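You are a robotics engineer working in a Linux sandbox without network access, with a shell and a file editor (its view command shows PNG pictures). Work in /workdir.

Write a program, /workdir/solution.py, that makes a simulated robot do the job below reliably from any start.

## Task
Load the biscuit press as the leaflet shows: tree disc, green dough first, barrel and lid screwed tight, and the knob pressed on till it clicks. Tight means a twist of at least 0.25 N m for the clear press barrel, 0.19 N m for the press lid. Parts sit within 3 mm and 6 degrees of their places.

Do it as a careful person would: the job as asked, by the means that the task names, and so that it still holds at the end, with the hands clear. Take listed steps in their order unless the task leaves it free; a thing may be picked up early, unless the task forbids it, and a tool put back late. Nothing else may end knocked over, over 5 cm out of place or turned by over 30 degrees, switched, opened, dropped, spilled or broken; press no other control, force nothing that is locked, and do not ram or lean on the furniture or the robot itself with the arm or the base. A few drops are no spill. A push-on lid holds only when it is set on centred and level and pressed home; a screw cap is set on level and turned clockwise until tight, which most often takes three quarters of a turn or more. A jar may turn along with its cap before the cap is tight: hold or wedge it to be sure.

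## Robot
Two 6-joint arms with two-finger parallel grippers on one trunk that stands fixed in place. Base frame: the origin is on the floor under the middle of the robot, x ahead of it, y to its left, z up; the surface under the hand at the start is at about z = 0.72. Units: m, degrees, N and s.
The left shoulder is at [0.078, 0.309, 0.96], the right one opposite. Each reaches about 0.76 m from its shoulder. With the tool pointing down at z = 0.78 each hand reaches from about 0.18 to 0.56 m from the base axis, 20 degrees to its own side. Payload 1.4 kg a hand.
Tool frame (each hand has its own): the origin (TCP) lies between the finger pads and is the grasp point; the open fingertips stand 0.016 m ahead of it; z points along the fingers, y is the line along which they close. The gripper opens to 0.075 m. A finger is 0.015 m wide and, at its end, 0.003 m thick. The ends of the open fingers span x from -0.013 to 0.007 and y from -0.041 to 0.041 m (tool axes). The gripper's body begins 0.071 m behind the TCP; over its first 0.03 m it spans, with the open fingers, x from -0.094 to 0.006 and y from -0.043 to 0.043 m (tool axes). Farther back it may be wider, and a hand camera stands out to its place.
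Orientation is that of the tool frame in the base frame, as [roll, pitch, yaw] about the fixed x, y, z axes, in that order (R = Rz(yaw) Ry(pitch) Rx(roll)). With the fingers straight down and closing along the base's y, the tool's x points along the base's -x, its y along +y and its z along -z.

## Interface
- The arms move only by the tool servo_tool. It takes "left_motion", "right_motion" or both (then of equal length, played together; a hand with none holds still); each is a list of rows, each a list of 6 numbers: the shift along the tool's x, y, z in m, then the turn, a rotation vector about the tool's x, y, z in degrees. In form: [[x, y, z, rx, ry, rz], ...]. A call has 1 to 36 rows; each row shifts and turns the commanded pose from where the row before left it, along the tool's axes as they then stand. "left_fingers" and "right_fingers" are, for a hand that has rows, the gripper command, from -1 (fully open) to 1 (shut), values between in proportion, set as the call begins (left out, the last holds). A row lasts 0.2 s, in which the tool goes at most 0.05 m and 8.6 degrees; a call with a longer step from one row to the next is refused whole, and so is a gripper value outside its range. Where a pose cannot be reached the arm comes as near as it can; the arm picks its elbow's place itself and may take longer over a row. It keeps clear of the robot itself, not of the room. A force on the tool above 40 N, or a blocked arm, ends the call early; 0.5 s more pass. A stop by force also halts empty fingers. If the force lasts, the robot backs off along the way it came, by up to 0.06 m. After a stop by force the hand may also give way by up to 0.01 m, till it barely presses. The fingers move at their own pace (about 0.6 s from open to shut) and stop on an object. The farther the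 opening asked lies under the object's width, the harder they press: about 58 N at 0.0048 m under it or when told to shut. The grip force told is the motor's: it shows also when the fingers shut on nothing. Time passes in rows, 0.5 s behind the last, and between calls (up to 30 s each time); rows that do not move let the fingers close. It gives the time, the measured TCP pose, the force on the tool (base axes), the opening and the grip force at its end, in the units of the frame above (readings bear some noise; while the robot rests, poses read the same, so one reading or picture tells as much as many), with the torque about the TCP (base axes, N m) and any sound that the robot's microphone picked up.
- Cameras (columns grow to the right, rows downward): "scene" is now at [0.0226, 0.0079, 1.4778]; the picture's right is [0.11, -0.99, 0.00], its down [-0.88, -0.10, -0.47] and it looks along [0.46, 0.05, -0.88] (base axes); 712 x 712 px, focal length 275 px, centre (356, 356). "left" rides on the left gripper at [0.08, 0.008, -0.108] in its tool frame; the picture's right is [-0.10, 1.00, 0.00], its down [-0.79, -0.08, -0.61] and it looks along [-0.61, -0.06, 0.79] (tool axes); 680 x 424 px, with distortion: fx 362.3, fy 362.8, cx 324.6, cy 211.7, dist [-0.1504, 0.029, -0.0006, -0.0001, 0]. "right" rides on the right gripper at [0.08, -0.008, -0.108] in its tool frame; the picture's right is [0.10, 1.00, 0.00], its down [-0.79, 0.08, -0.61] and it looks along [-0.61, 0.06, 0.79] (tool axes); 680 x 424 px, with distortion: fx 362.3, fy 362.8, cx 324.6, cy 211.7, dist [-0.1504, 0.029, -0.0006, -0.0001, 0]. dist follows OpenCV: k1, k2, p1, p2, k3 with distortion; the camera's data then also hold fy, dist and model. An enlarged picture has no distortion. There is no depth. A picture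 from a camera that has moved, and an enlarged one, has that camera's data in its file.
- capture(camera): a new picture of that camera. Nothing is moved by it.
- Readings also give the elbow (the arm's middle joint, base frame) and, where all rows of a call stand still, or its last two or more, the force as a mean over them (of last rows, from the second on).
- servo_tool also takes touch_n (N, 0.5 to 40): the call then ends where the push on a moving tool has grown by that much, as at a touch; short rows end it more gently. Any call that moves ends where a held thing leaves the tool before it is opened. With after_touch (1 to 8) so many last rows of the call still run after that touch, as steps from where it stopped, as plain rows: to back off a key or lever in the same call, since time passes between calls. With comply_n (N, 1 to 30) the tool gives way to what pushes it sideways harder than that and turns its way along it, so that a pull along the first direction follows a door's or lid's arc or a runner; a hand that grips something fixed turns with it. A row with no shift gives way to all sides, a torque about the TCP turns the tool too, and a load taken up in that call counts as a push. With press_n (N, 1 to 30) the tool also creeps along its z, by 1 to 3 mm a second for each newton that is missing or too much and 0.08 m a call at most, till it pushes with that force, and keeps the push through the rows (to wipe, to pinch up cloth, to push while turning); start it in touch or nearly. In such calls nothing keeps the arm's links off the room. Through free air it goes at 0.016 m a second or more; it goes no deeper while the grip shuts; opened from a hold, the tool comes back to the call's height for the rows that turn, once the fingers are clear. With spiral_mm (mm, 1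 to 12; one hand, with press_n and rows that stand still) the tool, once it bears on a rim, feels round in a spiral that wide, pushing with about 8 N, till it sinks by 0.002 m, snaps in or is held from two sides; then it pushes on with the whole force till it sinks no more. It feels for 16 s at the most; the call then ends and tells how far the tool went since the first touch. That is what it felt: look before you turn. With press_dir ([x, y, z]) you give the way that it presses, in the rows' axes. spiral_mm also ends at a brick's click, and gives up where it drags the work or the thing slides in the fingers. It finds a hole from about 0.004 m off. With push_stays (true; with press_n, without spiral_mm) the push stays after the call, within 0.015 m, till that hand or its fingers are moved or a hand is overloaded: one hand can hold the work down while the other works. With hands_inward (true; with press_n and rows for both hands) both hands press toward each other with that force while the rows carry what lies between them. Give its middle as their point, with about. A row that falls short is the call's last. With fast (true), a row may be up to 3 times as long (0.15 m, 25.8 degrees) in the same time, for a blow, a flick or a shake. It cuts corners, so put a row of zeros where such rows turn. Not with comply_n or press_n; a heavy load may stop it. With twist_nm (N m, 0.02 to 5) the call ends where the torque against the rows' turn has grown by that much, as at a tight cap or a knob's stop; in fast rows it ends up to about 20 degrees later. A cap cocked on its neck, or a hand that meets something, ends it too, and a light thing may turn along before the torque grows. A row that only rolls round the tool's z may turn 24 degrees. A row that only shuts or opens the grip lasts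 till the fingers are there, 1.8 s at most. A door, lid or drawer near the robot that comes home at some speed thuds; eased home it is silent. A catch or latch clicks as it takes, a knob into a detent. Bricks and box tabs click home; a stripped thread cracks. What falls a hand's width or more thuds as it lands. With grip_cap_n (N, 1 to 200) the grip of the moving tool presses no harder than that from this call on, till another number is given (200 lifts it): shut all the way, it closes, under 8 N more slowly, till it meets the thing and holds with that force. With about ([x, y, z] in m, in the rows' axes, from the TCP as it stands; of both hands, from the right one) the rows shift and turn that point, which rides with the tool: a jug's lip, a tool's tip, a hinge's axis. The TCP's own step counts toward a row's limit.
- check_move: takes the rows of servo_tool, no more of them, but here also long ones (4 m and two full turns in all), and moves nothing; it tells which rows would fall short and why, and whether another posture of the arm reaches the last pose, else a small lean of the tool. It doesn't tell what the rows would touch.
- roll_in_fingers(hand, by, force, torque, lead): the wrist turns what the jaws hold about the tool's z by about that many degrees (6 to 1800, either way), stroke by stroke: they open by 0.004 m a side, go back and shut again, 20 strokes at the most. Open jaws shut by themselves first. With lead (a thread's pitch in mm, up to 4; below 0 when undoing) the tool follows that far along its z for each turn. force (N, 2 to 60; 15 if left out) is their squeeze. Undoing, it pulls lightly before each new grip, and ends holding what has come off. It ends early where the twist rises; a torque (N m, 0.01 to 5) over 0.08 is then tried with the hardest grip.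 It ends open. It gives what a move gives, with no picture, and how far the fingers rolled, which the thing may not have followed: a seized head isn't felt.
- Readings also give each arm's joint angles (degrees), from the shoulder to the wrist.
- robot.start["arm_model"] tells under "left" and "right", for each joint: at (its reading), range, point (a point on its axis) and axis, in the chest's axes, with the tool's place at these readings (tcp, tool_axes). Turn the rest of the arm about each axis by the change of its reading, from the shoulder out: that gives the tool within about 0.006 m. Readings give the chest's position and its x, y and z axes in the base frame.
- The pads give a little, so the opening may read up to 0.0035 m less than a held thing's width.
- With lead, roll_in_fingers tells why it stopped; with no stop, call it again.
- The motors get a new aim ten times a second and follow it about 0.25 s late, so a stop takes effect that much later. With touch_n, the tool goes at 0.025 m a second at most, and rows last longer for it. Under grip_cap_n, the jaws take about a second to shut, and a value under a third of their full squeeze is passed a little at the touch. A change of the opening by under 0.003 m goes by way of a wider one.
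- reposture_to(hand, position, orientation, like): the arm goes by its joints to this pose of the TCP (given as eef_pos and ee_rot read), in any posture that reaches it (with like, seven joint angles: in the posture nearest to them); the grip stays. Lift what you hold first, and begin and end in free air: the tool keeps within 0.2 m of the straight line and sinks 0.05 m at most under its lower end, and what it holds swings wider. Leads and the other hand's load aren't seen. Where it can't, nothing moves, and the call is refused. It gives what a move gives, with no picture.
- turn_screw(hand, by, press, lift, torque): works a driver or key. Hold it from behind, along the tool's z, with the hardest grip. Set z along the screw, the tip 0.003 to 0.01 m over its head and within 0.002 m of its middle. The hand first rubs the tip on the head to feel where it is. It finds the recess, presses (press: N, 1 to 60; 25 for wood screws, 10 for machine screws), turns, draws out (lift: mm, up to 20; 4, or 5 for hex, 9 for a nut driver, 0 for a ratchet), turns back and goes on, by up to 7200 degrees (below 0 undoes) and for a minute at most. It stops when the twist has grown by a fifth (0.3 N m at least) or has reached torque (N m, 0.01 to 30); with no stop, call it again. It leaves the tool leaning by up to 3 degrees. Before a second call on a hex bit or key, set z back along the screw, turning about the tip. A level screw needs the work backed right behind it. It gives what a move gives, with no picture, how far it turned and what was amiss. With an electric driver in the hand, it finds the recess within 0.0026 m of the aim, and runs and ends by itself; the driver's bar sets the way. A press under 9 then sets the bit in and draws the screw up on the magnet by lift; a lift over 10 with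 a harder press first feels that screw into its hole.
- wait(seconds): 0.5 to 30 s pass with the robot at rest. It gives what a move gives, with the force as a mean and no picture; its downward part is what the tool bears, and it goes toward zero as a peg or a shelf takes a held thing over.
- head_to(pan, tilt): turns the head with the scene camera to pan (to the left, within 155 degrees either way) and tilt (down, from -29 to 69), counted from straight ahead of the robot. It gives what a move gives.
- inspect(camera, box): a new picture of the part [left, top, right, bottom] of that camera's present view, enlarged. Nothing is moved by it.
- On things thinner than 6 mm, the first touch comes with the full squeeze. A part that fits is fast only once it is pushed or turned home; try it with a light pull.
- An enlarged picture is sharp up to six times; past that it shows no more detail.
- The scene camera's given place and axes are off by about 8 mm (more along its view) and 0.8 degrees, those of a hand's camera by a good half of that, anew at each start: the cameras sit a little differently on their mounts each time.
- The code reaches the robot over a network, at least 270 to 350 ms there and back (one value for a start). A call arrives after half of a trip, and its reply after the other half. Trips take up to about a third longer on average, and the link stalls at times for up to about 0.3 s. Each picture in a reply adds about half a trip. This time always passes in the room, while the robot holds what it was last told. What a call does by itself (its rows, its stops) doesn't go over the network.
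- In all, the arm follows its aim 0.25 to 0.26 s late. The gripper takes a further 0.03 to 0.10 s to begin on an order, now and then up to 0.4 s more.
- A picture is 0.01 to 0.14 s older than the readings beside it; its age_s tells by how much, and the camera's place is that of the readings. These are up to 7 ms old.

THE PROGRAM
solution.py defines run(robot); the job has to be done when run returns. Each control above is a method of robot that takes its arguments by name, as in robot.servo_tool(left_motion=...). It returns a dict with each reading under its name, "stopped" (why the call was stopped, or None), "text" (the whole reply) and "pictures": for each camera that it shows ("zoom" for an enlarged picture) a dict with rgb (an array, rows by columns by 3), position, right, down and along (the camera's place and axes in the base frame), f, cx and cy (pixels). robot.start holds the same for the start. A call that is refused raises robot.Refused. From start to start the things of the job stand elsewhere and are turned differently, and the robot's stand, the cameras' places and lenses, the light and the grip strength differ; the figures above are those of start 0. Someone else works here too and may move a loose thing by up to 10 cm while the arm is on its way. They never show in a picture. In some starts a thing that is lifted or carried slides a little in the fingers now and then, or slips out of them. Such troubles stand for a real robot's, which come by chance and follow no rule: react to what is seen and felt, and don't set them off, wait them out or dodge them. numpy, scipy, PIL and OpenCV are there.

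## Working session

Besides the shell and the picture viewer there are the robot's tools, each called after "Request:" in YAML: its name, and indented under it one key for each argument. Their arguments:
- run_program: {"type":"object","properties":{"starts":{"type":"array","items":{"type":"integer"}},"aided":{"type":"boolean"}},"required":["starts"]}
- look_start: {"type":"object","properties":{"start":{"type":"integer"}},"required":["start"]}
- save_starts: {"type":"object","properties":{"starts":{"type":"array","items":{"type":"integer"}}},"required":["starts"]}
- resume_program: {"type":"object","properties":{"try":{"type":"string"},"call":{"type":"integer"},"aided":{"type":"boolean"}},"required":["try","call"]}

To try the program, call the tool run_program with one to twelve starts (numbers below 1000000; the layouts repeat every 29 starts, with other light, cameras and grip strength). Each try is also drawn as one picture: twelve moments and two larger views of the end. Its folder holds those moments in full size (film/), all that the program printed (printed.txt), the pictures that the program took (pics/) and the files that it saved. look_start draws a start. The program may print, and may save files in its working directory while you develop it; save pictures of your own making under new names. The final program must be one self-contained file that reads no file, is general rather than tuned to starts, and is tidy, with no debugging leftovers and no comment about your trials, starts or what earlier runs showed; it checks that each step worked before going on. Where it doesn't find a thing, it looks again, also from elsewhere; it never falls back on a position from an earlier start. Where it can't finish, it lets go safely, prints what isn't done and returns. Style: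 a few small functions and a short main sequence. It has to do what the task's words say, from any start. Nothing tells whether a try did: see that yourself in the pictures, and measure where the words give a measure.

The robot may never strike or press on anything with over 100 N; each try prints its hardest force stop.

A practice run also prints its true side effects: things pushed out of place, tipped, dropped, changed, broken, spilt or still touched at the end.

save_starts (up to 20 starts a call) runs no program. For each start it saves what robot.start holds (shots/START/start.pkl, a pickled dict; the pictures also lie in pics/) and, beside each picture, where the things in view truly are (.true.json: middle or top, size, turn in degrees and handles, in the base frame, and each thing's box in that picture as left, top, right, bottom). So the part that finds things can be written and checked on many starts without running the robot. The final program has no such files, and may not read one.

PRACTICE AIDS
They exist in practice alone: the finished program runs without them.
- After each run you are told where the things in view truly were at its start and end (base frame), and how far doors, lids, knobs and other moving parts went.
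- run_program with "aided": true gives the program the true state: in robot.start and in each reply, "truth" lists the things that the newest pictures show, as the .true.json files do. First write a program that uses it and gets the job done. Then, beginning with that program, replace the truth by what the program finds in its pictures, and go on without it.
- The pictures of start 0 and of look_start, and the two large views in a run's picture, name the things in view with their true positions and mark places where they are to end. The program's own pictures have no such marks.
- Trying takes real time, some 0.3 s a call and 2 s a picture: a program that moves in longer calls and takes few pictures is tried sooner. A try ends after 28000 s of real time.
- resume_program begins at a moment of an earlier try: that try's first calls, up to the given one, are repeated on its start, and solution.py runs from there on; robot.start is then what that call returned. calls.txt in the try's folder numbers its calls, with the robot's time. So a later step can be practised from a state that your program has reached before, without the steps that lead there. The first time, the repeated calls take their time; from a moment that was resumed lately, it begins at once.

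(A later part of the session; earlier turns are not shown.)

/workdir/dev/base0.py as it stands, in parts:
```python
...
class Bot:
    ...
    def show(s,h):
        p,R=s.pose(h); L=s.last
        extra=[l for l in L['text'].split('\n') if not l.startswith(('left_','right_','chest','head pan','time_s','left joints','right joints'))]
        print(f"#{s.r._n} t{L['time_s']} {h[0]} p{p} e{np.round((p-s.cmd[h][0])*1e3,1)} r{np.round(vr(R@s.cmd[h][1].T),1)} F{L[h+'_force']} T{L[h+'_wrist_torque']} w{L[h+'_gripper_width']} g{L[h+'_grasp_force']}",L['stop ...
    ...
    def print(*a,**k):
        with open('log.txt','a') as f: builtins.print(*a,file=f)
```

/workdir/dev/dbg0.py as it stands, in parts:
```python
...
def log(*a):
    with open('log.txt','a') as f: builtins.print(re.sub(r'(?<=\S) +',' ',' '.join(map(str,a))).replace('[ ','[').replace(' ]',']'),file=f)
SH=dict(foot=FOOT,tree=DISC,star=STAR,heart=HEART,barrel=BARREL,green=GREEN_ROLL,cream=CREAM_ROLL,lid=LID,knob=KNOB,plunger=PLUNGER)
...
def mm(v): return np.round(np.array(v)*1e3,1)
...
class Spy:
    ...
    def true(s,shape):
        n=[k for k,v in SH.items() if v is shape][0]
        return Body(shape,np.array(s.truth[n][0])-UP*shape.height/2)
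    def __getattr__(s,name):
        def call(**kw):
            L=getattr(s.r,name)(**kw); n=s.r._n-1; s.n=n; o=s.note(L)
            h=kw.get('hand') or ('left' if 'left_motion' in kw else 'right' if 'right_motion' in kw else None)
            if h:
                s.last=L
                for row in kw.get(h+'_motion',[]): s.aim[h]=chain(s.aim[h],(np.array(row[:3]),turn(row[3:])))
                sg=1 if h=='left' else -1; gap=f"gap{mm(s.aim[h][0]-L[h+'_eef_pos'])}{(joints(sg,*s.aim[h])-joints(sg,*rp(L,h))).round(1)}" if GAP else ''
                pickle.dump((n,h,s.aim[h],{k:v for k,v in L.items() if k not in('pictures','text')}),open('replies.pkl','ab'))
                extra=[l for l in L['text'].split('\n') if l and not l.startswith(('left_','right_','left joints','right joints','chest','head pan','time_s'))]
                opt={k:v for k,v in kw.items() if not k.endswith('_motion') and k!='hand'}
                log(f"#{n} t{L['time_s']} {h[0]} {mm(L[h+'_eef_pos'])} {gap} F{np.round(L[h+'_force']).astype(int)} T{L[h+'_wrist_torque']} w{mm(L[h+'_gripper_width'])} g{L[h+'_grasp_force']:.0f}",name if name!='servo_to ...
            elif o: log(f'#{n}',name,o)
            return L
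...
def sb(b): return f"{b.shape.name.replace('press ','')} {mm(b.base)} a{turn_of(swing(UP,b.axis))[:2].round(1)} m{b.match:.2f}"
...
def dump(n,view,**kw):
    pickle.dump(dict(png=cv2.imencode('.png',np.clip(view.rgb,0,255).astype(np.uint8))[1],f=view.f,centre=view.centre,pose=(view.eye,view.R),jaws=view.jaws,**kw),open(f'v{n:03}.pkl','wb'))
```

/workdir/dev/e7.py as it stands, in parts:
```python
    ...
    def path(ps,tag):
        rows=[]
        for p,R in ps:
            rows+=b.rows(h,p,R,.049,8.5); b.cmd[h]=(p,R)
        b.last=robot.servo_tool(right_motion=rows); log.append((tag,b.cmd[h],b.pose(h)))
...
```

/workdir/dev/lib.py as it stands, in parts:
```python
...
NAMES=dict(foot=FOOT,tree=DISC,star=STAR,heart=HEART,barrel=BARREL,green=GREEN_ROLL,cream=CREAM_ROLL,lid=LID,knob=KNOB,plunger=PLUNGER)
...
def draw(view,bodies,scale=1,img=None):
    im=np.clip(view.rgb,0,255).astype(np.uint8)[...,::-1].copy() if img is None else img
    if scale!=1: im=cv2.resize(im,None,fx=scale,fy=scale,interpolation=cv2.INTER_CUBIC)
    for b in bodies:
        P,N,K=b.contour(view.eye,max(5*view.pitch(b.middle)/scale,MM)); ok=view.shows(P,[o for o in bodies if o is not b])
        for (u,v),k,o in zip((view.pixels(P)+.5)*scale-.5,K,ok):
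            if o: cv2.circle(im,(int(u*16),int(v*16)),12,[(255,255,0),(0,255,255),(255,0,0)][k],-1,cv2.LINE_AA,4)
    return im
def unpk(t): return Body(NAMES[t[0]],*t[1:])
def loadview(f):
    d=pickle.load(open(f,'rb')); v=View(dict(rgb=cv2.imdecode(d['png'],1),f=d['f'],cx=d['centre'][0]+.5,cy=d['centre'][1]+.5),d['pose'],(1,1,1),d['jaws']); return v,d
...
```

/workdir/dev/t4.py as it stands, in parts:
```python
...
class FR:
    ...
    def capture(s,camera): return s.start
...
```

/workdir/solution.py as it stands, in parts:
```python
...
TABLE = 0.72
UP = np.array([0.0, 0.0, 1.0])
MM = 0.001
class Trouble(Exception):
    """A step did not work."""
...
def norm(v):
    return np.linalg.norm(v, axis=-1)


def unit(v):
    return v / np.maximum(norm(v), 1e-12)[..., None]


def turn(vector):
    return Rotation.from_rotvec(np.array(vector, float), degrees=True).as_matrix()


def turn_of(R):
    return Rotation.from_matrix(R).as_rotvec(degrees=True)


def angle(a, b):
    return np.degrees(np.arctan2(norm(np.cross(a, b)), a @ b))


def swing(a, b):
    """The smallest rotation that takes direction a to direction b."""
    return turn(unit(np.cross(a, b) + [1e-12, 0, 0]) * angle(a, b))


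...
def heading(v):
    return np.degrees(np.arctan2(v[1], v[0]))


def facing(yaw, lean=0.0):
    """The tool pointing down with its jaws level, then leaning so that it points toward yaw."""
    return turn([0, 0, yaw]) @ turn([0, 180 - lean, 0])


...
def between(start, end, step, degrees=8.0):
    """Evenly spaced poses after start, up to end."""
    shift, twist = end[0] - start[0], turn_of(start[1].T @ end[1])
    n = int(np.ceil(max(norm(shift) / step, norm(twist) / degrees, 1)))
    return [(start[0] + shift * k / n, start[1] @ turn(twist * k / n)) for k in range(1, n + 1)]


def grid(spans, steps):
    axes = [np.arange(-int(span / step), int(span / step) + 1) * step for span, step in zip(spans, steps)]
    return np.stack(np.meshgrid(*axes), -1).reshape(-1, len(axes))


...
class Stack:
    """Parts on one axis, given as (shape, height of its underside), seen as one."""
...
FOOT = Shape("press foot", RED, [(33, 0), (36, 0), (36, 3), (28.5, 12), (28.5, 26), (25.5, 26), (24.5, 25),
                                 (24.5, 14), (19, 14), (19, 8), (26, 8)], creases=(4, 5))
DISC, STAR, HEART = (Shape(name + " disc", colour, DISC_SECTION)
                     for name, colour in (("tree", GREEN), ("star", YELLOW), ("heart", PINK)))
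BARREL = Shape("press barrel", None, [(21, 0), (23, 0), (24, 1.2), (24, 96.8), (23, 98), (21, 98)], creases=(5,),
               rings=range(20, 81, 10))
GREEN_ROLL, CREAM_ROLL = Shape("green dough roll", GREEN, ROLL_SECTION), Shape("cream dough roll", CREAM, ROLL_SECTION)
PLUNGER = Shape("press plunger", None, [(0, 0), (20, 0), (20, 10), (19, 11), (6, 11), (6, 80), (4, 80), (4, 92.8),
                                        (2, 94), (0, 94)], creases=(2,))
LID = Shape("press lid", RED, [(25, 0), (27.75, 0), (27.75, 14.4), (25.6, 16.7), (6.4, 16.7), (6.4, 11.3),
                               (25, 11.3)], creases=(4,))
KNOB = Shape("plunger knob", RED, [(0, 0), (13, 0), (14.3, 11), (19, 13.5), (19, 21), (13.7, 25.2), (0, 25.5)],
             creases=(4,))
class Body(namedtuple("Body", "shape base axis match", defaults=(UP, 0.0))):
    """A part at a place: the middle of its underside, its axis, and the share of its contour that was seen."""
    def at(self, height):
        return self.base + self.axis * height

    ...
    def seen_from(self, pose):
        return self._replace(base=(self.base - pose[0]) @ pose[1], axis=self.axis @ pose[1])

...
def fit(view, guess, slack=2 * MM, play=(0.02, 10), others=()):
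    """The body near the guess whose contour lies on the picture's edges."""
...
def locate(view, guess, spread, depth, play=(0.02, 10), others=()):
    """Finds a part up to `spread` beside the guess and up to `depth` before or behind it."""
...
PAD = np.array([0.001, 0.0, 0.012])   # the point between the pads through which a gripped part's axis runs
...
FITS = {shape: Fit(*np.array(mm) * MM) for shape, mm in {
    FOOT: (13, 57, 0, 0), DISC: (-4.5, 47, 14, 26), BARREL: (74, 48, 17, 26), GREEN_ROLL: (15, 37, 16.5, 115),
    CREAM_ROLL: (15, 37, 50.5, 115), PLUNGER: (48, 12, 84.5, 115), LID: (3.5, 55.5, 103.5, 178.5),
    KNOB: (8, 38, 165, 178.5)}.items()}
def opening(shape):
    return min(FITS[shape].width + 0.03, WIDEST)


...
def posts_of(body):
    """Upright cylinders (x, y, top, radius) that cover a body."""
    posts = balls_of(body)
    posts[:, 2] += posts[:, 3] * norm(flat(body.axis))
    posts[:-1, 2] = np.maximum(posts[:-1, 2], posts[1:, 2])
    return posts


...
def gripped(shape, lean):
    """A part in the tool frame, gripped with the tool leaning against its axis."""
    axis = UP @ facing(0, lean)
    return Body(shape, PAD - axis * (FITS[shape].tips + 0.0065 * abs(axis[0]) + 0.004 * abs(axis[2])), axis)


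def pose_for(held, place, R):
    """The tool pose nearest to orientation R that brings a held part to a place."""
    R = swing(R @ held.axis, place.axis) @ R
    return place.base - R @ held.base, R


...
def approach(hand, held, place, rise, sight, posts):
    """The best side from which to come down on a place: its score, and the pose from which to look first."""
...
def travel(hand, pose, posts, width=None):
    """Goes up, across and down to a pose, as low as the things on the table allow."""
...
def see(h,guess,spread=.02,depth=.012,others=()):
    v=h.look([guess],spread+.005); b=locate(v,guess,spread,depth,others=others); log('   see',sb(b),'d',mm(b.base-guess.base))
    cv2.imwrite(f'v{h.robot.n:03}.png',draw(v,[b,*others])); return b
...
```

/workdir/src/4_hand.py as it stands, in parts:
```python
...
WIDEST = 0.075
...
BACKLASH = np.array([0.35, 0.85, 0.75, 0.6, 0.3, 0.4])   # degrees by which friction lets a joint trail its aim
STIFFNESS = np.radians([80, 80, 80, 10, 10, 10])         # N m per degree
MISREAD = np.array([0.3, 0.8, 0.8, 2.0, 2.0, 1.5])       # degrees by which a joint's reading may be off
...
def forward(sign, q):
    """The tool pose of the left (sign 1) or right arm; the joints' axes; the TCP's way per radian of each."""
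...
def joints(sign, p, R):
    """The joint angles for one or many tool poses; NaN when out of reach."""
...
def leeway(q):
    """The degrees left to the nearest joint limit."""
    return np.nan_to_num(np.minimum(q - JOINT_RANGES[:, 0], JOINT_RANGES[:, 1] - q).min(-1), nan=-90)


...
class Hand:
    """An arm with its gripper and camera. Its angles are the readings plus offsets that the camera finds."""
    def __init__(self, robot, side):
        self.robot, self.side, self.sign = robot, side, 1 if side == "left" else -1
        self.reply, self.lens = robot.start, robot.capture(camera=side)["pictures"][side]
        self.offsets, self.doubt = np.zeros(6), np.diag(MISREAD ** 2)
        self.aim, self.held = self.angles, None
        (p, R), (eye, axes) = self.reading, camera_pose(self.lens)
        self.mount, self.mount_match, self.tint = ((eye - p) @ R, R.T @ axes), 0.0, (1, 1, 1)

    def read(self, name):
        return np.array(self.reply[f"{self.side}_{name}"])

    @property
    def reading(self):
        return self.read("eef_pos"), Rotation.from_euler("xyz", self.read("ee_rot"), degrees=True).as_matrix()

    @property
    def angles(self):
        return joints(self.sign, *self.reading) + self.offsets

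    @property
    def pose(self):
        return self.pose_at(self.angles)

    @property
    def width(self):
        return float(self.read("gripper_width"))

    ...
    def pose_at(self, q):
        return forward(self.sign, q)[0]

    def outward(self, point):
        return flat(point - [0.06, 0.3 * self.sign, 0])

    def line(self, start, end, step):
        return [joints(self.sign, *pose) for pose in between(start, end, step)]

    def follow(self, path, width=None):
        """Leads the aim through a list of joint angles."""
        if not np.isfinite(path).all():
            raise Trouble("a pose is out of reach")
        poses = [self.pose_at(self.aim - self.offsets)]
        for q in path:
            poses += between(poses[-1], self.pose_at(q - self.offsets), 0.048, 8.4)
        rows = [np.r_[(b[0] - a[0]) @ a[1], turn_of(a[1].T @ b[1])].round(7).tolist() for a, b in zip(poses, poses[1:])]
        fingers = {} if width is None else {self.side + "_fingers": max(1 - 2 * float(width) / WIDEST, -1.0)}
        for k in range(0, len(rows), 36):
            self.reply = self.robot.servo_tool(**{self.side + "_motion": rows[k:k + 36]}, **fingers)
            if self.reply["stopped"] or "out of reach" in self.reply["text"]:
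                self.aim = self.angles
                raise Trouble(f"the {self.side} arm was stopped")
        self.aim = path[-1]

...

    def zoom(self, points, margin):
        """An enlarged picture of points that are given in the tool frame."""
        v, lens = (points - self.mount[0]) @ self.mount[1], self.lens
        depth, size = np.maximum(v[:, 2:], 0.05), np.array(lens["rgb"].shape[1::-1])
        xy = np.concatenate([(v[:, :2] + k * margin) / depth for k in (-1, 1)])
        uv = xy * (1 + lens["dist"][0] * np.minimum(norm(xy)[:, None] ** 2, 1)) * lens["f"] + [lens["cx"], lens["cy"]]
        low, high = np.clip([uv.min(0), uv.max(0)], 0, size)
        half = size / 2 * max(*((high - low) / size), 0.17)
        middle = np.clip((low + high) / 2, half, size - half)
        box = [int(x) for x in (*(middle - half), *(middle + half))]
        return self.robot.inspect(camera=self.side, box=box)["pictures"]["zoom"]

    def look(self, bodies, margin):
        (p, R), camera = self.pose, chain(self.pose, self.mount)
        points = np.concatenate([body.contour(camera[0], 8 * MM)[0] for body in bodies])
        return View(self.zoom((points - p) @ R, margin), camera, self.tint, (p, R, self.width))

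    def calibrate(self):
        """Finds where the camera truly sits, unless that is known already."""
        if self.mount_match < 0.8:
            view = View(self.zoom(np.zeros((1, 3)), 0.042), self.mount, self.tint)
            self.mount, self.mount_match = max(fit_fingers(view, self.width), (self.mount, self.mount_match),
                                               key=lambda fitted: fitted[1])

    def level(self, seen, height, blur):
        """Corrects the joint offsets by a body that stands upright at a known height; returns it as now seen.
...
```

View /workdir/tmp/m.png

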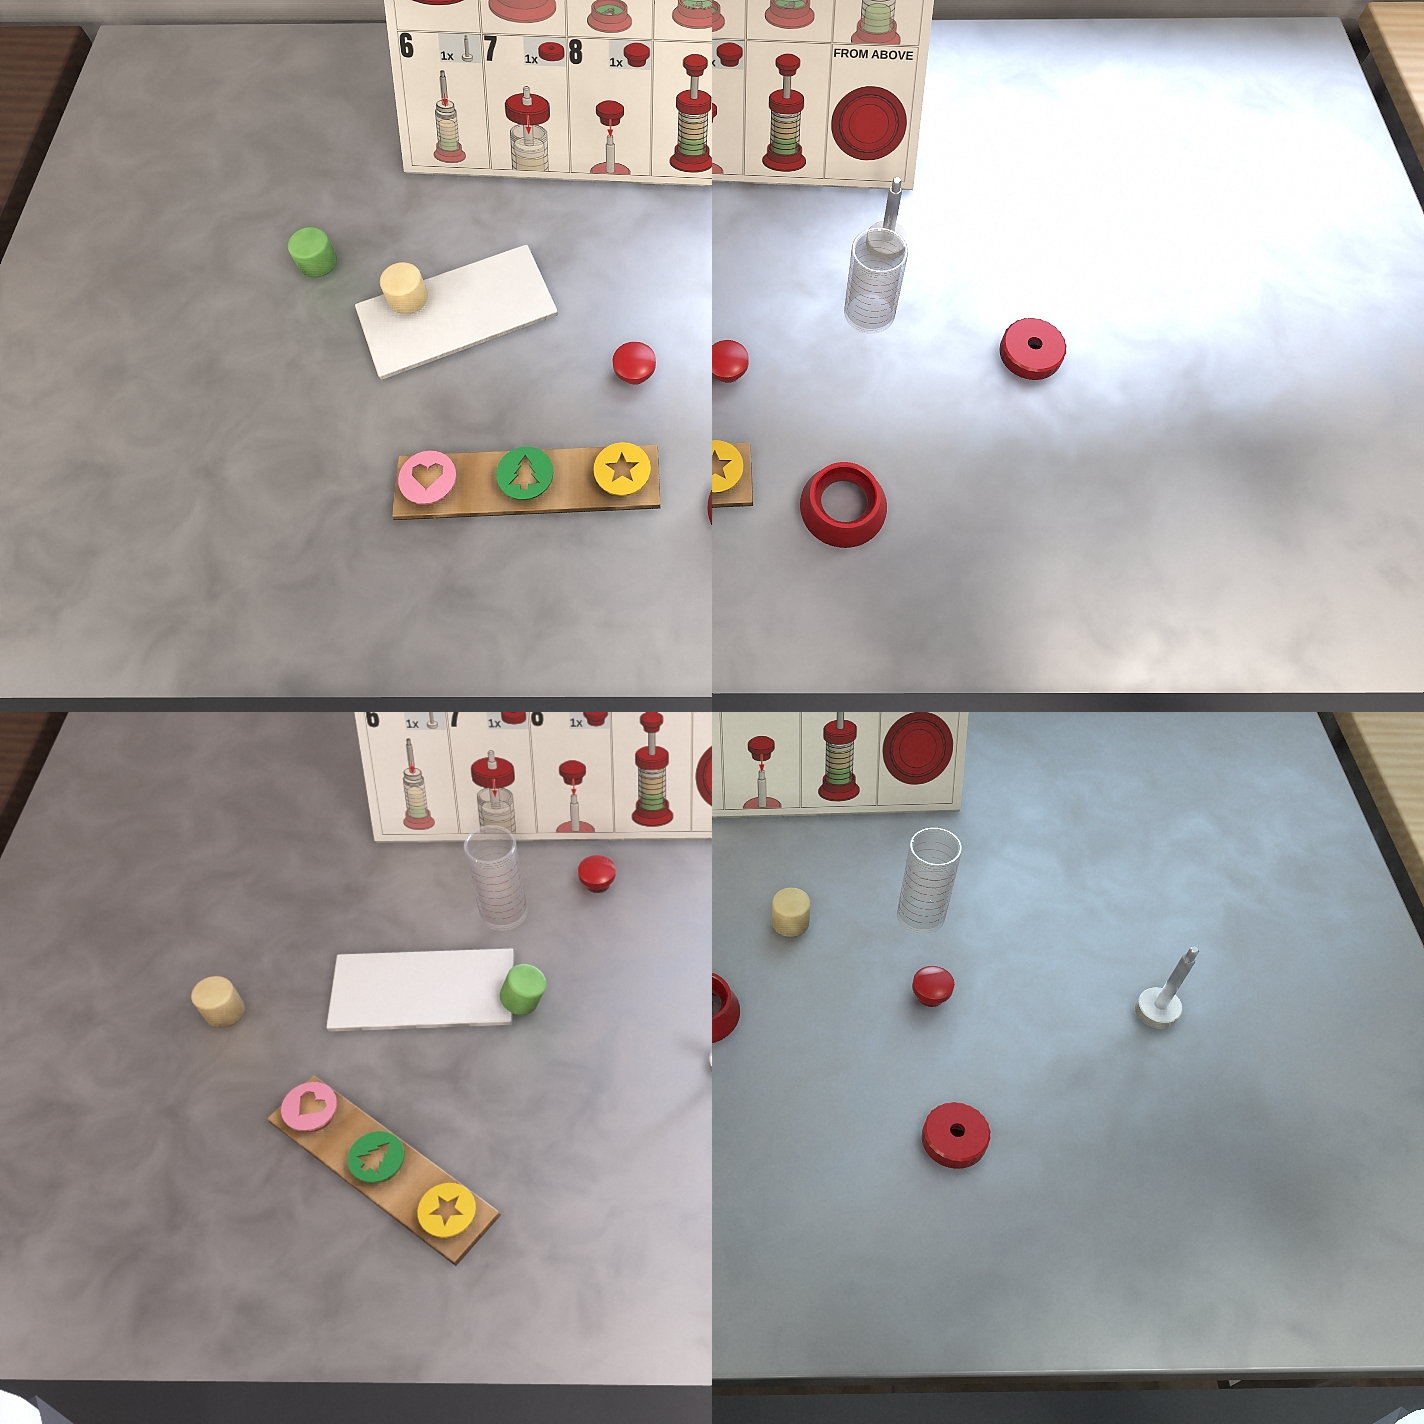

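```bash
cd /workdir; python3 - <<'EOF'
import re
s=open('src/4_hand.py').read()
s=s.replace('''        self.offsets, self.doubt = np.zeros(6), np.diag(MISREAD ** 2)
        self.aim, self.held = self.angles, None
''','''        self.offsets, self.doubt, self.sag = np.zeros(6), np.diag(MISREAD ** 2), np.zeros(6)
        self.sent, self.held = self.angles, None
''')
s=s.replace('''    @property
    def pose(self):
''','''    @property
    def aim(self):
        """The angles at which the arm would come to rest without friction."""
        return self.sent + self.offsets + self.sag

    @property
    def pose(self):
''')
a=s.index('        poses = [self.pose_at(self.aim - self.offsets)]'); b=s.index('    def zoom(')
s=s[:a]+'''        poses, path = [self.pose_at(self.sent)], np.array(path) - self.offsets - self.sag
        for q in path:
            poses += between(poses[-1], self.pose_at(q), 0.048, 8.4)
        rows = [np.r_[(b[0] - a[0]) @ a[1], turn_of(a[1].T @ b[1])].round(7).tolist() for a, b in zip(poses, poses[1:])]
        fingers = {} if width is None else {self.side + "_fingers": max(1 - 2 * float(width) / WIDEST, -1.0)}
        for k in range(0, len(rows), 36):
            self.reply = self.robot.servo_tool(**{self.side + "_motion": rows[k:k + 36]}, **fingers)
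            if self.reply["stopped"] or "out of reach" in self.reply["text"]:
                self.sent = self.angles - self.offsets
                raise Trouble(f"the {self.side} arm was stopped")
        self.sent = path[-1]

    def fingers(self, width):
        self.follow([self.aim], width)

    def go(self, pose, step=0.02, lead=0.0, push=0.0):
        """Moves the aim in a line. With push, it ends so that the soft joints bear down with that many N."""
        q = joints(self.sign, *pose)
        if leeway(q) < -4:
            raise Trouble("a pose is out of reach")
        q = q + lead - push * forward(self.sign, q)[2][:, 2] / STIFFNESS
        self.follow(self.line(self.pose_at(self.aim), self.pose_at(q), step))

    def nudge(self, pose, step=0.008, free=True):
        """A short move that leads each joint by as much as its friction makes it trail; a free one shows the sag."""
        before, gap = self.angles, self.aim - self.angles
        way = np.clip((joints(self.sign, *pose) - before) / (0.6 * BACKLASH), -1, 1)
        lead = gap + way * np.maximum(0.8 * BACKLASH - np.sign(way) * gap, 0)
        self.go(pose, step, np.clip(lead, -1.7 * BACKLASH, 1.7 * BACKLASH))
        slid = free & ((self.angles - before) * way > 0.25)
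        self.sag = self.sag + 0.4 * slid * (self.angles + np.sign(way) * BACKLASH - self.aim)

    def settle(self, pose, within, tries, point=(0, 0, 0)):
        """Nudges till a point of the tool frame is within so many mm (x, y, z) of where the pose puts it."""
        for _ in range(tries):
            p, R = self.pose
            if norm((pose[0] - p + (pose[1] - R) @ point) / within) < MM and norm(turn_of(R.T @ pose[1])) < 1.5:
                break
            self.nudge(pose)

'''+s[b:]
open('src/4_hand.py','w').write(s)
EOF
cat > src/6_bench.py <<'EOF'
# ---------------------------------------------------------------- the table

class Bench:
    """The robot, where the loose parts are, and which parts are in the press."""

    def __init__(self, robot):
        self.robot, self.hands = robot, [Hand(robot, side) for side in ("left", "right")]
        self.parts, self.loaded = {}, [FOOT]

    @property
    def press(self):
        return self.parts[FOOT]._replace(shape=Stack([(shape, FITS[shape].seat) for shape in self.loaded]))

    def posts(self, *without):
        bodies = [self.press if shape is FOOT else body for shape, body in self.parts.items() if shape not in without]
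        return np.concatenate([np.zeros((0, 4))] + [posts_of(body) for body in bodies])

    def park(self, hand):
        pose = np.array([0.3, 0.5 * hand.sign, 0.98]), facing(40 * hand.sign)
        if norm(hand.pose[0] - pose[0]) > 0.04:
            travel(hand, pose, self.posts())
        if hand.width > WIDEST - 2 * MM:
            hand.calibrate()

    def work_spot(self):
        spots = np.c_[grid([0.07, 0.16], [0.01, 0.01]) + [0.32, 0], np.full(15 * 33, TABLE)]
        posts = self.posts(FOOT)
        room = (norm(spots[:, None, :2] - posts[:, :2]) - posts[:, 3]).min(1)
        far = np.max([norm(hand.outward(spots)) for hand in self.hands], 0)
        return spots[np.argmax(np.minimum(room, 0.09) + np.minimum(room, 0.14) / 3 - np.maximum(far, 0.39) / 2)]

EOF
cat > src/7_job.py <<'EOF'
# ---------------------------------------------------------------- handling a part

def expect(body, least=0.4):
    if body.match < least:
        raise Trouble(f"the {body.shape.name} is not seen where it should be")
    return body


def on_axis(press, shape, height):
    return Body(shape, press.at(height), press.axis)


def offset(part, press):
    """How far a part's underside is from the press's axis, and how high up the press."""
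    height = (part.base - press.base) @ press.axis
    return norm(part.base - press.at(height)), height


def rise(shape):
    return shape.height - FITS[shape].tips + 0.018


def best_grip(bench, part, goal, sight):
    """The hand, grip and first viewpoint that suit both the part's place and its goal."""
    options, posts, around = [], bench.posts(part.shape), bench.posts(part.shape, FOOT)
    for hand in bench.hands:
        for lean in range(0, 61, 5):
            held = gripped(part.shape, lean)
            pick, pose = approach(hand, held, part, rise(part.shape), part.base, posts)
            put = approach(hand, held, goal, 0.015, sight, around)[0] if pick > -np.inf else pick
            options.append((min(pick, put) + (pick + put) / 4 - abs(lean - 15) / 8, hand, held, pose))
    score, *choice = max(options, key=lambda option: option[0])
    if score == -np.inf:
        raise Trouble(f"the {part.shape.name} is out of reach")
    return choice


def check_load(hand, view, others=()):
    """Measures anew how the part sits in the fingers."""
    hand.held = expect(locate(view, hand.load, 0.008, 0.004, others=others)).seen_from(hand.pose)


def fetch(bench, shape, goal, sight):
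    """Picks a part up and returns the hand that holds it."""
    known = bench.parts[shape]
    hand, held, pose = best_grip(bench, known, goal, sight)
    travel(hand, pose, bench.posts(), opening(shape))
    part = expect(locate(hand.look([known], 0.035), known, 0.035, 0.016))
    if angle(part.axis, UP) < 10:
        part = hand.level(part, known.base[2], (1.0, 0.004))
    p, R = pose_for(held, part, pose[1])
    hand.nudge((p + UP * rise(shape), R), 0.015)
    part = expect(locate(hand.look([part], 0.01), part, 0.006, 0.004))
    hand.settle(pose_for(held, part, R), (2.5, 2.5, 1.5), 6, PAD)
    hand.fingers(0)
    if abs(hand.width + 0.002 - FITS[shape].width) > 0.004:
        raise Trouble(f"the fingers missed the {shape.name}")
    part = part.seen_from(hand.pose)
    hand.held = Body(shape, part.base * [1, 0, 1], unit(part.axis * [1, 0, 1]))
    del bench.parts[shape]
    return hand


def let_go(hand):
    hand.go(hand.pose)
    hand.fingers(WIDEST)
    hand.held = None


def move_foot(bench):
    goal = Body(FOOT, bench.work_spot())
    hand = fetch(bench, FOOT, goal, goal.base)
    p, R = pose_for(hand.held, goal, approach(hand, hand.held, goal, 0.015, goal.base, bench.posts())[1][1])
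    travel(hand, (p + UP * 0.025, R), bench.posts())
    check_load(hand, hand.look([hand.load], 0.01))
    p, R = pose_for(hand.held, goal, R)
    hand.nudge((p - UP * 0.006, R), free=False)
    bench.parts[FOOT] = goal
    let_go(hand)


def come_to_press(bench, hand, held, height):
    """Goes to where the hand sees the whole press, and returns the press as that hand sees it."""
    press = bench.press
    pose = approach(hand, held, on_axis(press, held.shape, height), 0.015, press.base, bench.posts(FOOT))[1]
    travel(hand, pose, bench.posts())
    loads = [hand.load] if hand.held else []
    view = hand.look([press, *loads], 0.025)
    if hand.held:
        check_load(hand, view)
    foot = expect(locate(view, press._replace(shape=FOOT), 0.035, 0.016, others=loads))
    return hand.level(fit(view, foot._replace(shape=press.shape), others=loads), TABLE, (0.7, 0.001)), pose[1]


def sight(hand, press):
    """Measures the held part and the press in one picture; returns the press."""
    view = hand.look([press, hand.load], 0.008)
    check_load(hand, view, [press])
    return expect(locate(view, press, 0.004, 0, others=[hand.load]), 0.3)


def hover(hand, press, R, height, play):
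    """Holds the part at that height and no farther than play from the axis."""
    for _ in range(8):
        pose = pose_for(hand.held, on_axis(press, hand.held.shape, height), R)
        hand.settle(pose, (0.8 * play / MM, 0.8 * play / MM, 2.5), 8, hand.held.base)
        press = sight(hand, press)
        if offset(hand.load, press)[0] < play:
            break
    return press


def pass_rim(hand, press, R, rim, play, depth):
    """Lowers the part past a rim by depth, and tries again whenever it lands on the rim."""
    for _ in range(10):
        press = hover(hand, press, R, rim + 0.004, play)
        hand.nudge(pose_for(hand.held, on_axis(press, hand.held.shape, rim - depth - 0.003), R), 0.004, free=False)
        press = sight(hand, press)
        if offset(hand.load, press)[1] < rim - depth / 2:
            return press
        hand.nudge((hand.pose[0] + UP * 0.006, hand.pose[1]))
        press = sight(hand, press)
    raise Trouble(f"the {hand.held.shape.name} does not go in")


RIMS = {DISC: [], BARREL: [(26, 1.3, 4)], GREEN_ROLL: [(115, 1.8, 8)], CREAM_ROLL: [(115, 1.8, 8)],
        PLUNGER: [(115, 1.0, 8)], LID: [(167, 1.8, 6), (153, 1.0, 8), (115, 1.5, 4)], KNOB: [(178.5, 1.2, 4)]}


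def put_in(bench, hand):
    shape = hand.held.shape
    press, R = come_to_press(bench, hand, hand.held, FITS[shape].mouth)
    hand.nudge(pose_for(hand.held, on_axis(press, shape, FITS[shape].mouth + 0.018), R), 0.015)
    press = sight(hand, press)
    for rim in RIMS[shape]:
        press = pass_rim(hand, press, R, *np.array(rim) * MM)
    if shape is DISC:
        press = hover(hand, press, R, 0.034, MM)
    if shape is PLUNGER:
        hand.nudge(pose_for(hand.held, on_axis(press, shape, FITS[shape].seat + 0.002), R), free=False)
    if shape is KNOB:
        pose = hand.pose
        for push in (10, 20, 30):
            hand.go((pose[0] - UP * 0.008, pose[1]), 0.01, push=push)
            if "click" in hand.reply["text"]:
                break
    let_go(hand)
    return seated(hand, press, shape)


def seated(hand, press, shape):
    part = on_axis(press, shape, FITS[shape].seat)
    view = hand.look([press, part], 0.01)
    press = locate(view, press, 0.004, 0, others=[part])
    part = locate(view, on_axis(press, shape, FITS[shape].seat), 0.008, 0.004, others=[press])
    return press, part


def tighten(bench, shape):
    """Screws the part down from above, bearing on it so that the foot stands still till the thread is tight."""
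    hand, other = sorted(bench.hands, key=lambda hand: norm(hand.outward(bench.press.base)))
    bench.park(other)
    held, press, felt = gripped(shape, 0), bench.press, []
    yaw = heading(hand.outward(press.base))
    travel(hand, pose_for(held, on_axis(press, shape, FITS[shape].seat + 0.06), facing(yaw + 90)), bench.posts(FOOT), WIDEST)
    press = hand.level(expect(locate(hand.look([press], 0.03), press._replace(shape=FOOT), 0.03, 0.012)), TABLE, (0.7, 0.001))._replace(shape=press.shape)
    for _ in range(7):
        hand.nudge(pose_for(held, on_axis(press, shape, FITS[shape].seat + 0.003), facing(yaw + 90)), 0.015)
        press, part = seated(hand, press, shape)
        hand.settle(pose_for(held, part._replace(axis=press.axis), facing(yaw + 90)), (2, 2, 2), 5)
        hand.fingers(0)
        p, R = hand.pose
        for degrees in range(0, 181, 30):
            pose = p, turn(-degrees * UP) @ R
            hand.go(pose, 0.015, push=30)
            felt.append(hand.read("wrist_torque")[2])
            if len(felt) > 1 and min(felt[-2:]) > 0.27:
                break
        hand.go(pose, 0.015)
        let_go(hand)
        if min(felt[-2:]) > 0.27:
            return seated(hand, press, shape)
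        hand.go((p, facing(yaw)))
    raise Trouble(f"the {shape.name} does not get tight")


def run(robot):
    bench = Bench(robot)
    bench.survey()
    move_foot(bench)
    for shape in (DISC, BARREL, GREEN_ROLL, CREAM_ROLL, PLUNGER, LID, KNOB):
        load(bench, shape)


def load(bench, shape):
    bench.survey()
    press = bench.press
    put_in(bench, fetch(bench, shape, on_axis(press, shape, FITS[shape].mouth), press.base))
    if shape in (BARREL, LID):
        tighten(bench, shape)
    bench.loaded.append(shape)
EOF
cat > dev/dbg1.py <<'EOF'

# ---- debugging wrappers
GAP=False
_depth=[0]
def _wrap(name,show):
    f=globals()[name]
    def g(*a,**k):
        r=f(*a,**k); show(r,*a,**k); return r
    globals()[name]=g
def _enter(name,txt=lambda *a,**k:''):
    f=globals()[name]
    def g(*a,**k):
        log('==',name,txt(*a,**k))
        try: return f(*a,**k)
        except Trouble as t:
            if not getattr(t,'said',0): log('!! TROUBLE',name,t); t.said=1
            raise
    globals()[name]=g
def pk(b): return ([k for k,v in SH.items() if v is b.shape][0] if not isinstance(b.shape,Stack) else [(pk(Body(s,0))[0],z) for s,z in b.shape.parts],b.base,b.axis,b.match)
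def _loc(r,view,guess,spread,depth,**k):
    log(f'   see@{SPY.n}',sb(r),'d',mm(r.base-guess.base))
    view.rec=getattr(view,'rec',[])+[dict(guess=pk(guess),found=pk(r),others=[pk(o) for o in k.get('others',())],args=(spread,depth))]
    dump(SPY.n,view,rec=view.rec)
_wrap('locate',_loc)
def _rel(part,press):
    b=part.seen_from((press.base,swing(UP,press.axis))); return f'{mm(b.base)} tilt {angle(b.axis,UP):.1f}'
_wrap('sight',lambda r,hand,*a:log('   OFF',_rel(hand.load,r)))
_wrap('seated',lambda r,*a:log('   SEAT',r[1].shape.name,_rel(r[1],r[0]),round(r[1].match,2)))
_wrap('best_grip',lambda r,*a:log('   GRIP',r[0].side,'lean',round(angle(r[1].axis,-UP)),joints(r[0].sign,*r[2]).round()))
for _n in ('fetch','tighten'): _enter(_n,lambda b,s,*a:s.name)
_enter('put_in'); _enter('pass_rim',lambda h,p,R,*a:mm(a))
def _survey(self):
    for h in self.hands: self.park(h)
    self.robot.capture(camera='scene')
    self.parts={s:self.robot.true(s)._replace(base=self.robot.true(s).base+[.006,-.006,0]) for n,s in SH.items() if n in self.robot.truth and (s is FOOT or s not in self.loaded)}
if not hasattr(Bench,'survey'): Bench.survey=_survey
_run=run
def run(robot):
    global SPY
    SPY=Spy(robot)
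    try: _run(SPY)
    except Trouble as t: print('TROUBLE',t)
EOF
cat > mk.sh <<'EOF'
cat src/[1-9]*.py dev/dbg0.py dev/dbg1.py $1 > solution.py
python3 -m py_compile solution.py
EOF
sh mk.sh; python3 - <<'EOF'
exec(open('/workdir/dev/lib.py').read())
print(grid([0.07, 0.16], [0.01, 0.01]).shape,15*33)
EOF
```

```text
(495, 2) 495
```

Request:
run_program:
  starts: [0,11,14]
  aided: true

```text
start 0: the program crashed; ended at 16 s after 9 calls; force stops 0; side effects: none; picture: runs/019_start0/film.png
truly, at the start (base frame, m): biscuit press foot middle [0.324, -0.14, 0.733], turned 167.0 degrees; tree disc middle [0.372, 0.242, 0.741], turned -126.0 degrees; green dough roll middle [0.544, 0.133, 0.742], turned -103.0 degrees; cream dough roll middle [0.529, 0.413, 0.737], turned -5.0 degrees; press plunger middle [0.479, -0.059, 0.767], turned 107.0 degrees; clear press barrel middle [0.653, 0.164, 0.769], turned -2.0 degrees; press lid middle [0.633, -0.205, 0.728], turned -23.0 degrees; plunger knob middle [0.693, 0.071, 0.733], turned 35.0 degrees; heart disc middle [0.419, 0.307, 0.741], turned -126.0 degrees; disc holder middle [0.372, 0.242, 0.73], turned -36.0 degrees; star disc middle [0.325, 0.177, 0.741], turned -126.0 degrees; dough board middle [0.556, 0.231, 0.724], turned 3.0 degrees
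truly, at the end (base frame, m): biscuit press foot middle [0.324, -0.14, 0.733], turned 167.0 degrees; tree disc middle [0.372, 0.242, 0.741], turned -126.0 degrees; green dough roll middle [0.544, 0.133, 0.742], turned -103.0 degrees; cream dough roll middle [0.529, 0.413, 0.737], turned -5.0 degrees; clear press barrel middle [0.653, 0.164, 0.769], turned -2.0 degrees; press lid middle [0.633, -0.205, 0.728], turned -23.0 degrees; plunger knob middle [0.693, 0.071, 0.733], turned 35.0 degrees; star disc middle [0.325, 0.177, 0.741], turned -126.0 degrees; disc holder middle [0.372, 0.242, 0.73], turned -36.0 degrees; dough board middle [0.556, 0.231, 0.724], turned 3.0 degrees
Traceback (most recent call last):
  File "solution.py", line 973, in run
    try: _run(SPY)
         ~~~~^^^^^
  File "solution.py", line 873, in run
    move_foot(bench)
    ~~~~~~~~~^^^^^^^
  File "solution.py", line 755, in move_foot
    hand = fetch(bench, FOOT, goal, goal.base)
  File "solution.py", line 946, in g
    try: return f(*a,**k)
                ~^^^^^^^^
  File "solution.py", line 733, in fetch
    part = hand.level(part, known.base[2], (1.0, 0.004))
  File "solution.py", line 543, in level
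    self.offsets, self.aim, self.doubt = self.offsets + change, self.aim + change, P - gain @ H @ P
                  ^^^^^^^^
AttributeError: property 'aim' of 'Hand' object has no setter

start 11: the program crashed; ended at 17 s after 9 calls; force stops 0; side effects: none; picture: runs/019_start11/film.png
truly, at the start (base frame, m): biscuit press foot middle [0.348, -0.154, 0.733], turned 93.0 degrees; tree disc middle [0.365, 0.176, 0.741], turned -66.0 degrees; green dough roll middle [0.623, 0.073, 0.737], turned -51.0 degrees; cream dough roll middle [0.576, 0.271, 0.745], turned 20.0 degrees; press plunger middle [0.631, -0.175, 0.767], turned 131.0 degrees; clear press barrel middle [0.444, -0.155, 0.769], turned -86.0 degrees; press lid middle [0.524, -0.136, 0.728], turned 69.0 degrees; plunger knob middle [0.42, 0.013, 0.733], turned 119.0 degrees; star disc middle [0.398, 0.104, 0.741], turned -66.0 degrees; disc holder middle [0.365, 0.176, 0.73], turned 24.0 degrees; heart disc middle [0.332, 0.249, 0.741], turned -66.0 degrees; dough board middle [0.569, 0.243, 0.724], turned 8.0 degrees
truly, at the end (base frame, m): biscuit press foot middle [0.348, -0.154, 0.733], turned 93.0 degrees; tree disc middle [0.365, 0.176, 0.741], turned -66.0 degrees; green dough roll middle [0.623, 0.073, 0.737], turned -51.0 degrees; cream dough roll middle [0.576, 0.271, 0.745], turned 20.0 degrees; press plunger middle [0.631, -0.175, 0.767], turned 131.0 degrees; clear press barrel middle [0.444, -0.155, 0.769], turned -86.0 degrees; press lid middle [0.524, -0.136, 0.728], turned 69.0 degrees; plunger knob middle [0.42, 0.013, 0.733], turned 119.0 degrees; star disc middle [0.398, 0.104, 0.741], turned -66.0 degrees; heart disc middle [0.332, 0.249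, 0.741], turned -66.0 degrees; disc holder middle [0.365, 0.176, 0.73], turned 24.0 degrees; dough board middle [0.569, 0.243, 0.724], turned 8.0 degrees
Traceback (most recent call last):
  File "solution.py", line 973, in run
    try: _run(SPY)
         ~~~~^^^^^
  File "solution.py", line 873, in run
    move_foot(bench)
    ~~~~~~~~~^^^^^^^
  File "solution.py", line 755, in move_foot
    hand = fetch(bench, FOOT, goal, goal.base)
  File "solution.py", line 946, in g
    try: return f(*a,**k)
                ~^^^^^^^^
  File "solution.py", line 733, in fetch
    part = hand.level(part, known.base[2], (1.0, 0.004))
  File "solution.py", line 543, in level
    self.offsets, self.aim, self.doubt = self.offsets + change, self.aim + change, P - gain @ H @ P
                  ^^^^^^^^
AttributeError: property 'aim' of 'Hand' object has no setter

start 14: the program crashed; ended at 17 s after 9 calls; force stops 0; side effects: none; picture: runs/019_start14/film.png
truly, at the start (base frame, m): biscuit press foot middle [0.541, 0.042, 0.733], turned 163.0 degrees; tree disc middle [0.4, 0.22, 0.741], turned -58.0 degrees; green dough roll middle [0.712, 0.281, 0.737], turned 55.0 degrees; cream dough roll middle [0.645, -0.044, 0.737], turned 102.0 degrees; press plunger middle [0.535, -0.381, 0.767], turned 96.0 degrees; clear press barrel middle [0.652, -0.173, 0.769], turned 163.0 degrees; press lid middle [0.406, -0.178, 0.728], turned 29.0 degrees; plunger knob middle [0.557, -0.173, 0.733], turned 152.0 degrees; star disc middle [0.443, 0.152, 0.741], turned -58.0 degrees; disc holder middle [0.4, 0.22, 0.73], turned 32.0 degrees; heart disc middle [0.358, 0.288, 0.741], turned -58.0 degrees; dough board middle [0.61, 0.21, 0.724], turned 0.0 degrees
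truly, at the end (base frame, m): biscuit press foot middle [0.541, 0.042, 0.733], turned 163.0 degrees; tree disc middle [0.4, 0.22, 0.741], turned -58.0 degrees; cream dough roll middle [0.645, -0.044, 0.737], turned 102.0 degrees; press plunger middle [0.535, -0.381, 0.767], turned 96.0 degrees; clear press barrel middle [0.652, -0.173, 0.769], turned 163.0 degrees; press lid middle [0.406, -0.178, 0.728], turned 29.0 degrees; plunger knob middle [0.557, -0.173, 0.733], turned 152.0 degrees; star disc middle [0.443, 0.152, 0.741], turned -58.0 degrees; dough board middle [0.61, 0.21, 0.724], turned 0.0 degrees; disc holder middle [0.4, 0.22, 0.73], turned 32.0 degrees; heart disc middle [0.358, 0.288, 0.741], turned -58.0 degrees; leaflet middle [0.885, -0.017, 0.853], turned -89.0 degrees
Traceback (most recent call last):
  File "solution.py", line 973, in run
    try: _run(SPY)
         ~~~~^^^^^
  File "solution.py", line 873, in run
    move_foot(bench)
    ~~~~~~~~~^^^^^^^
  File "solution.py", line 755, in move_foot
    hand = fetch(bench, FOOT, goal, goal.base)
  File "solution.py", line 946, in g
    try: return f(*a,**k)
                ~^^^^^^^^
  File "solution.py", line 733, in fetch
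    part = hand.level(part, known.base[2], (1.0, 0.004))
  File "solution.py", line 543, in level
    self.offsets, self.aim, self.doubt = self.offsets + change, self.aim + change, P - gain @ H @ P
                  ^^^^^^^^
AttributeError: property 'aim' of 'Hand' object has no setter
```

```bash
cd /workdir; for d in runs/019*; do echo $d; grep -E "^==|GRIP|OFF|SEAT|!!" $d/log.txt | tr '\n' ';' | sed 's/  */ /g; s/==/\n==/g'; echo; done
```

```text
runs/019_start0

== fetch press foot; GRIP left lean 15 [59. 61. 53. 51. 90. -1.];
runs/019_start11

== fetch press foot; GRIP right lean 30 [24. 10. 143. -4. 87. -5.];
runs/019_start14

== fetch press foot; GRIP left lean 20 [28. 65. 46. 49. 89. -1.];
```

```bash
cd /workdir; sed -i 's/self.offsets, self.aim, self.doubt = self.offsets + change, self.aim + change, P - gain @ H @ P/self.offsets, self.doubt = self.offsets + change, P - gain @ H @ P/' src/4_hand.py; sh mk.sh
cat > sm.sh <<'EOF'
for d in runs/$1*; do echo $d; grep -E "^==|GRIP|OFF|SEAT|!!" $d/log.txt | tr '\n' ';' | sed 's/  */ /g; s/== fetch/\n==/g; s/OFF //g; s/ tilt / t/g; s/== pass_rim/RIM/g; s/== put_in;//g'; echo; done
EOF
```

```text
(no output)
```

Request:
run_program:
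  starts: [14]
  aided: true

```text
start 14: the program ran to its end; ended at 80 s after 44 calls; force stops 0; side effects: none; picture: runs/020_start14/film.png
truly, at the start (base frame, m): biscuit press foot middle [0.541, 0.042, 0.733], turned 163.0 degrees; tree disc middle [0.4, 0.22, 0.741], turned -58.0 degrees; green dough roll middle [0.712, 0.281, 0.737], turned 55.0 degrees; cream dough roll middle [0.645, -0.044, 0.737], turned 102.0 degrees; press plunger middle [0.535, -0.381, 0.767], turned 96.0 degrees; clear press barrel middle [0.652, -0.173, 0.769], turned 163.0 degrees; press lid middle [0.406, -0.178, 0.728], turned 29.0 degrees; plunger knob middle [0.557, -0.173, 0.733], turned 152.0 degrees; star disc middle [0.443, 0.152, 0.741], turned -58.0 degrees; disc holder middle [0.4, 0.22, 0.73], turned 32.0 degrees; heart disc middle [0.358, 0.288, 0.741], turned -58.0 degrees; dough board middle [0.61, 0.21, 0.724], turned 0.0 degrees
truly, at the end (base frame, m): biscuit press foot middle [0.25, -0.042, 0.733], turned 133.0 degrees; tree disc middle [0.25, -0.042, 0.735], turned -78.0 degrees; green dough roll middle [0.712, 0.281, 0.737], turned 55.0 degrees; cream dough roll middle [0.645, -0.044, 0.737], turned 102.0 degrees; press plunger middle [0.535, -0.381, 0.767], turned 96.0 degrees; clear press barrel middle [0.652, -0.173, 0.769], turned 163.0 degrees; press lid middle [0.406, -0.178, 0.728], turned 29.0 degrees; plunger knob middle [0.557, -0.173, 0.733], turned 152.0 degrees; leaflet middle [0.885, -0.017, 0.853], turned -89.0 degrees; heart disc middle [0.358, 0.288, 0.741], turned -58.0 degrees; disc holder middle [0.4, 0.22, 0.73], turned 32.0 degrees; dough board middle [0.61, 0.21, 0.724], turned 0.0 degrees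; star disc middle [0.443, 0.152, 0.741], turned -58.0 degrees
TROUBLE the press barrel is not seen where it should be
```

```bash
cd /workdir; sh sm.sh 020
```

```text
runs/020_start14

== press foot; GRIP left lean 20 [28. 65. 46. 49. 89. -1.];
== tree disc; GRIP left lean 15 [14. 27. 115. 24. 83. -25.];== put_in ; [-2.2 0.5 43.2] t0.3; [0.3 0.1 34.2] t0.1; SEAT tree disc [0.7 0. 13.9] t0.1 0.98;
== press barrel; GRIP right lean 35 [11. 34. 91. 21. 91. 1.];!! TROUBLE fetch the press barrel is not seen where it should be;
```

```bash
cd /workdir; cat > dev/sv.py <<'EOF'
# sv.py RUNDIR n n n ... : montage of saved views with found bodies
exec(open('/workdir/dev/lib.py').read())
d=glob.glob('/workdir/runs/'+sys.argv[1])[0]; ims=[]
for n in sys.argv[2:]:
    if not n.isdigit(): d=glob.glob('/workdir/runs/'+n)[0]; continue
    v,r=loadview(f'{d}/v{int(n):03}.pkl'); last={}
    for x in r['rec']: last[str(x['found'][0])]=unpk(x['found'])
    im=draw(v,list(last.values())); im=cv2.resize(im,(680,424)) if im.shape[:2]!=(424,680) else im
    cv2.putText(im,n,(5,20),0,.7,(0,0,255),2); ims.append(im)
if len(ims)%2 and len(ims)>1: ims.append(ims[0]*0)
cv2.imwrite('/workdir/tmp/m.png',np.vstack([np.hstack(ims[i:i+2]) for i in range(0,len(ims),2)]))
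EOF
python3 - <<'EOF'
s=open('dev/lib.py').read()
s=s.replace("def unpk(t): return Body(NAMES[t[0]],*t[1:])","def unpk(t): return Body(NAMES[t[0]] if isinstance(t[0],str) else Stack([(NAMES[n],z) for n,z in t[0]]),*t[1:])")
s=s.replace("max(5*view.pitch","max(8*view.pitch")
open('dev/lib.py','w').write(s)
EOF
tail -8 runs/020_start14/log.txt; python3 dev/sv.py 020* $(grep -o 'see@[0-9]*' runs/020_start14/log.txt | tail -2 | cut -d@ -f2)
```

```text
#39 t71.4 l [304.4 493.4 977.6] F[2 2 -1] T[-0.02, -0.01, 0.0] w74.6 g0 
== fetch press barrel
   GRIP right lean 35 [11. 34. 91. 21. 91. 1.]
#41 t75.9 r [554.3 -202.2 875.] F[1 0 2] T[0.01, 0.03, 0.0] w74.9 g0 {'right_fingers': -1.0} 
   see@42 barrel [642.2 -179.3 695.5] a[-0. 5.6] m0.74 d [-15.8 -0.3 -24.5]
#43 t79.4 r [648.3 -181.1 829.4] F[-2 0 0] T[0.0, -0.03, 0.03] w74.9 g0 
   see@44 barrel [678.7 -172.3 722.8] a[0.1 -0.7] m0.15 d [4.2 6.1 2.1]
!! TROUBLE fetch the press barrel is not seen where it should be
```

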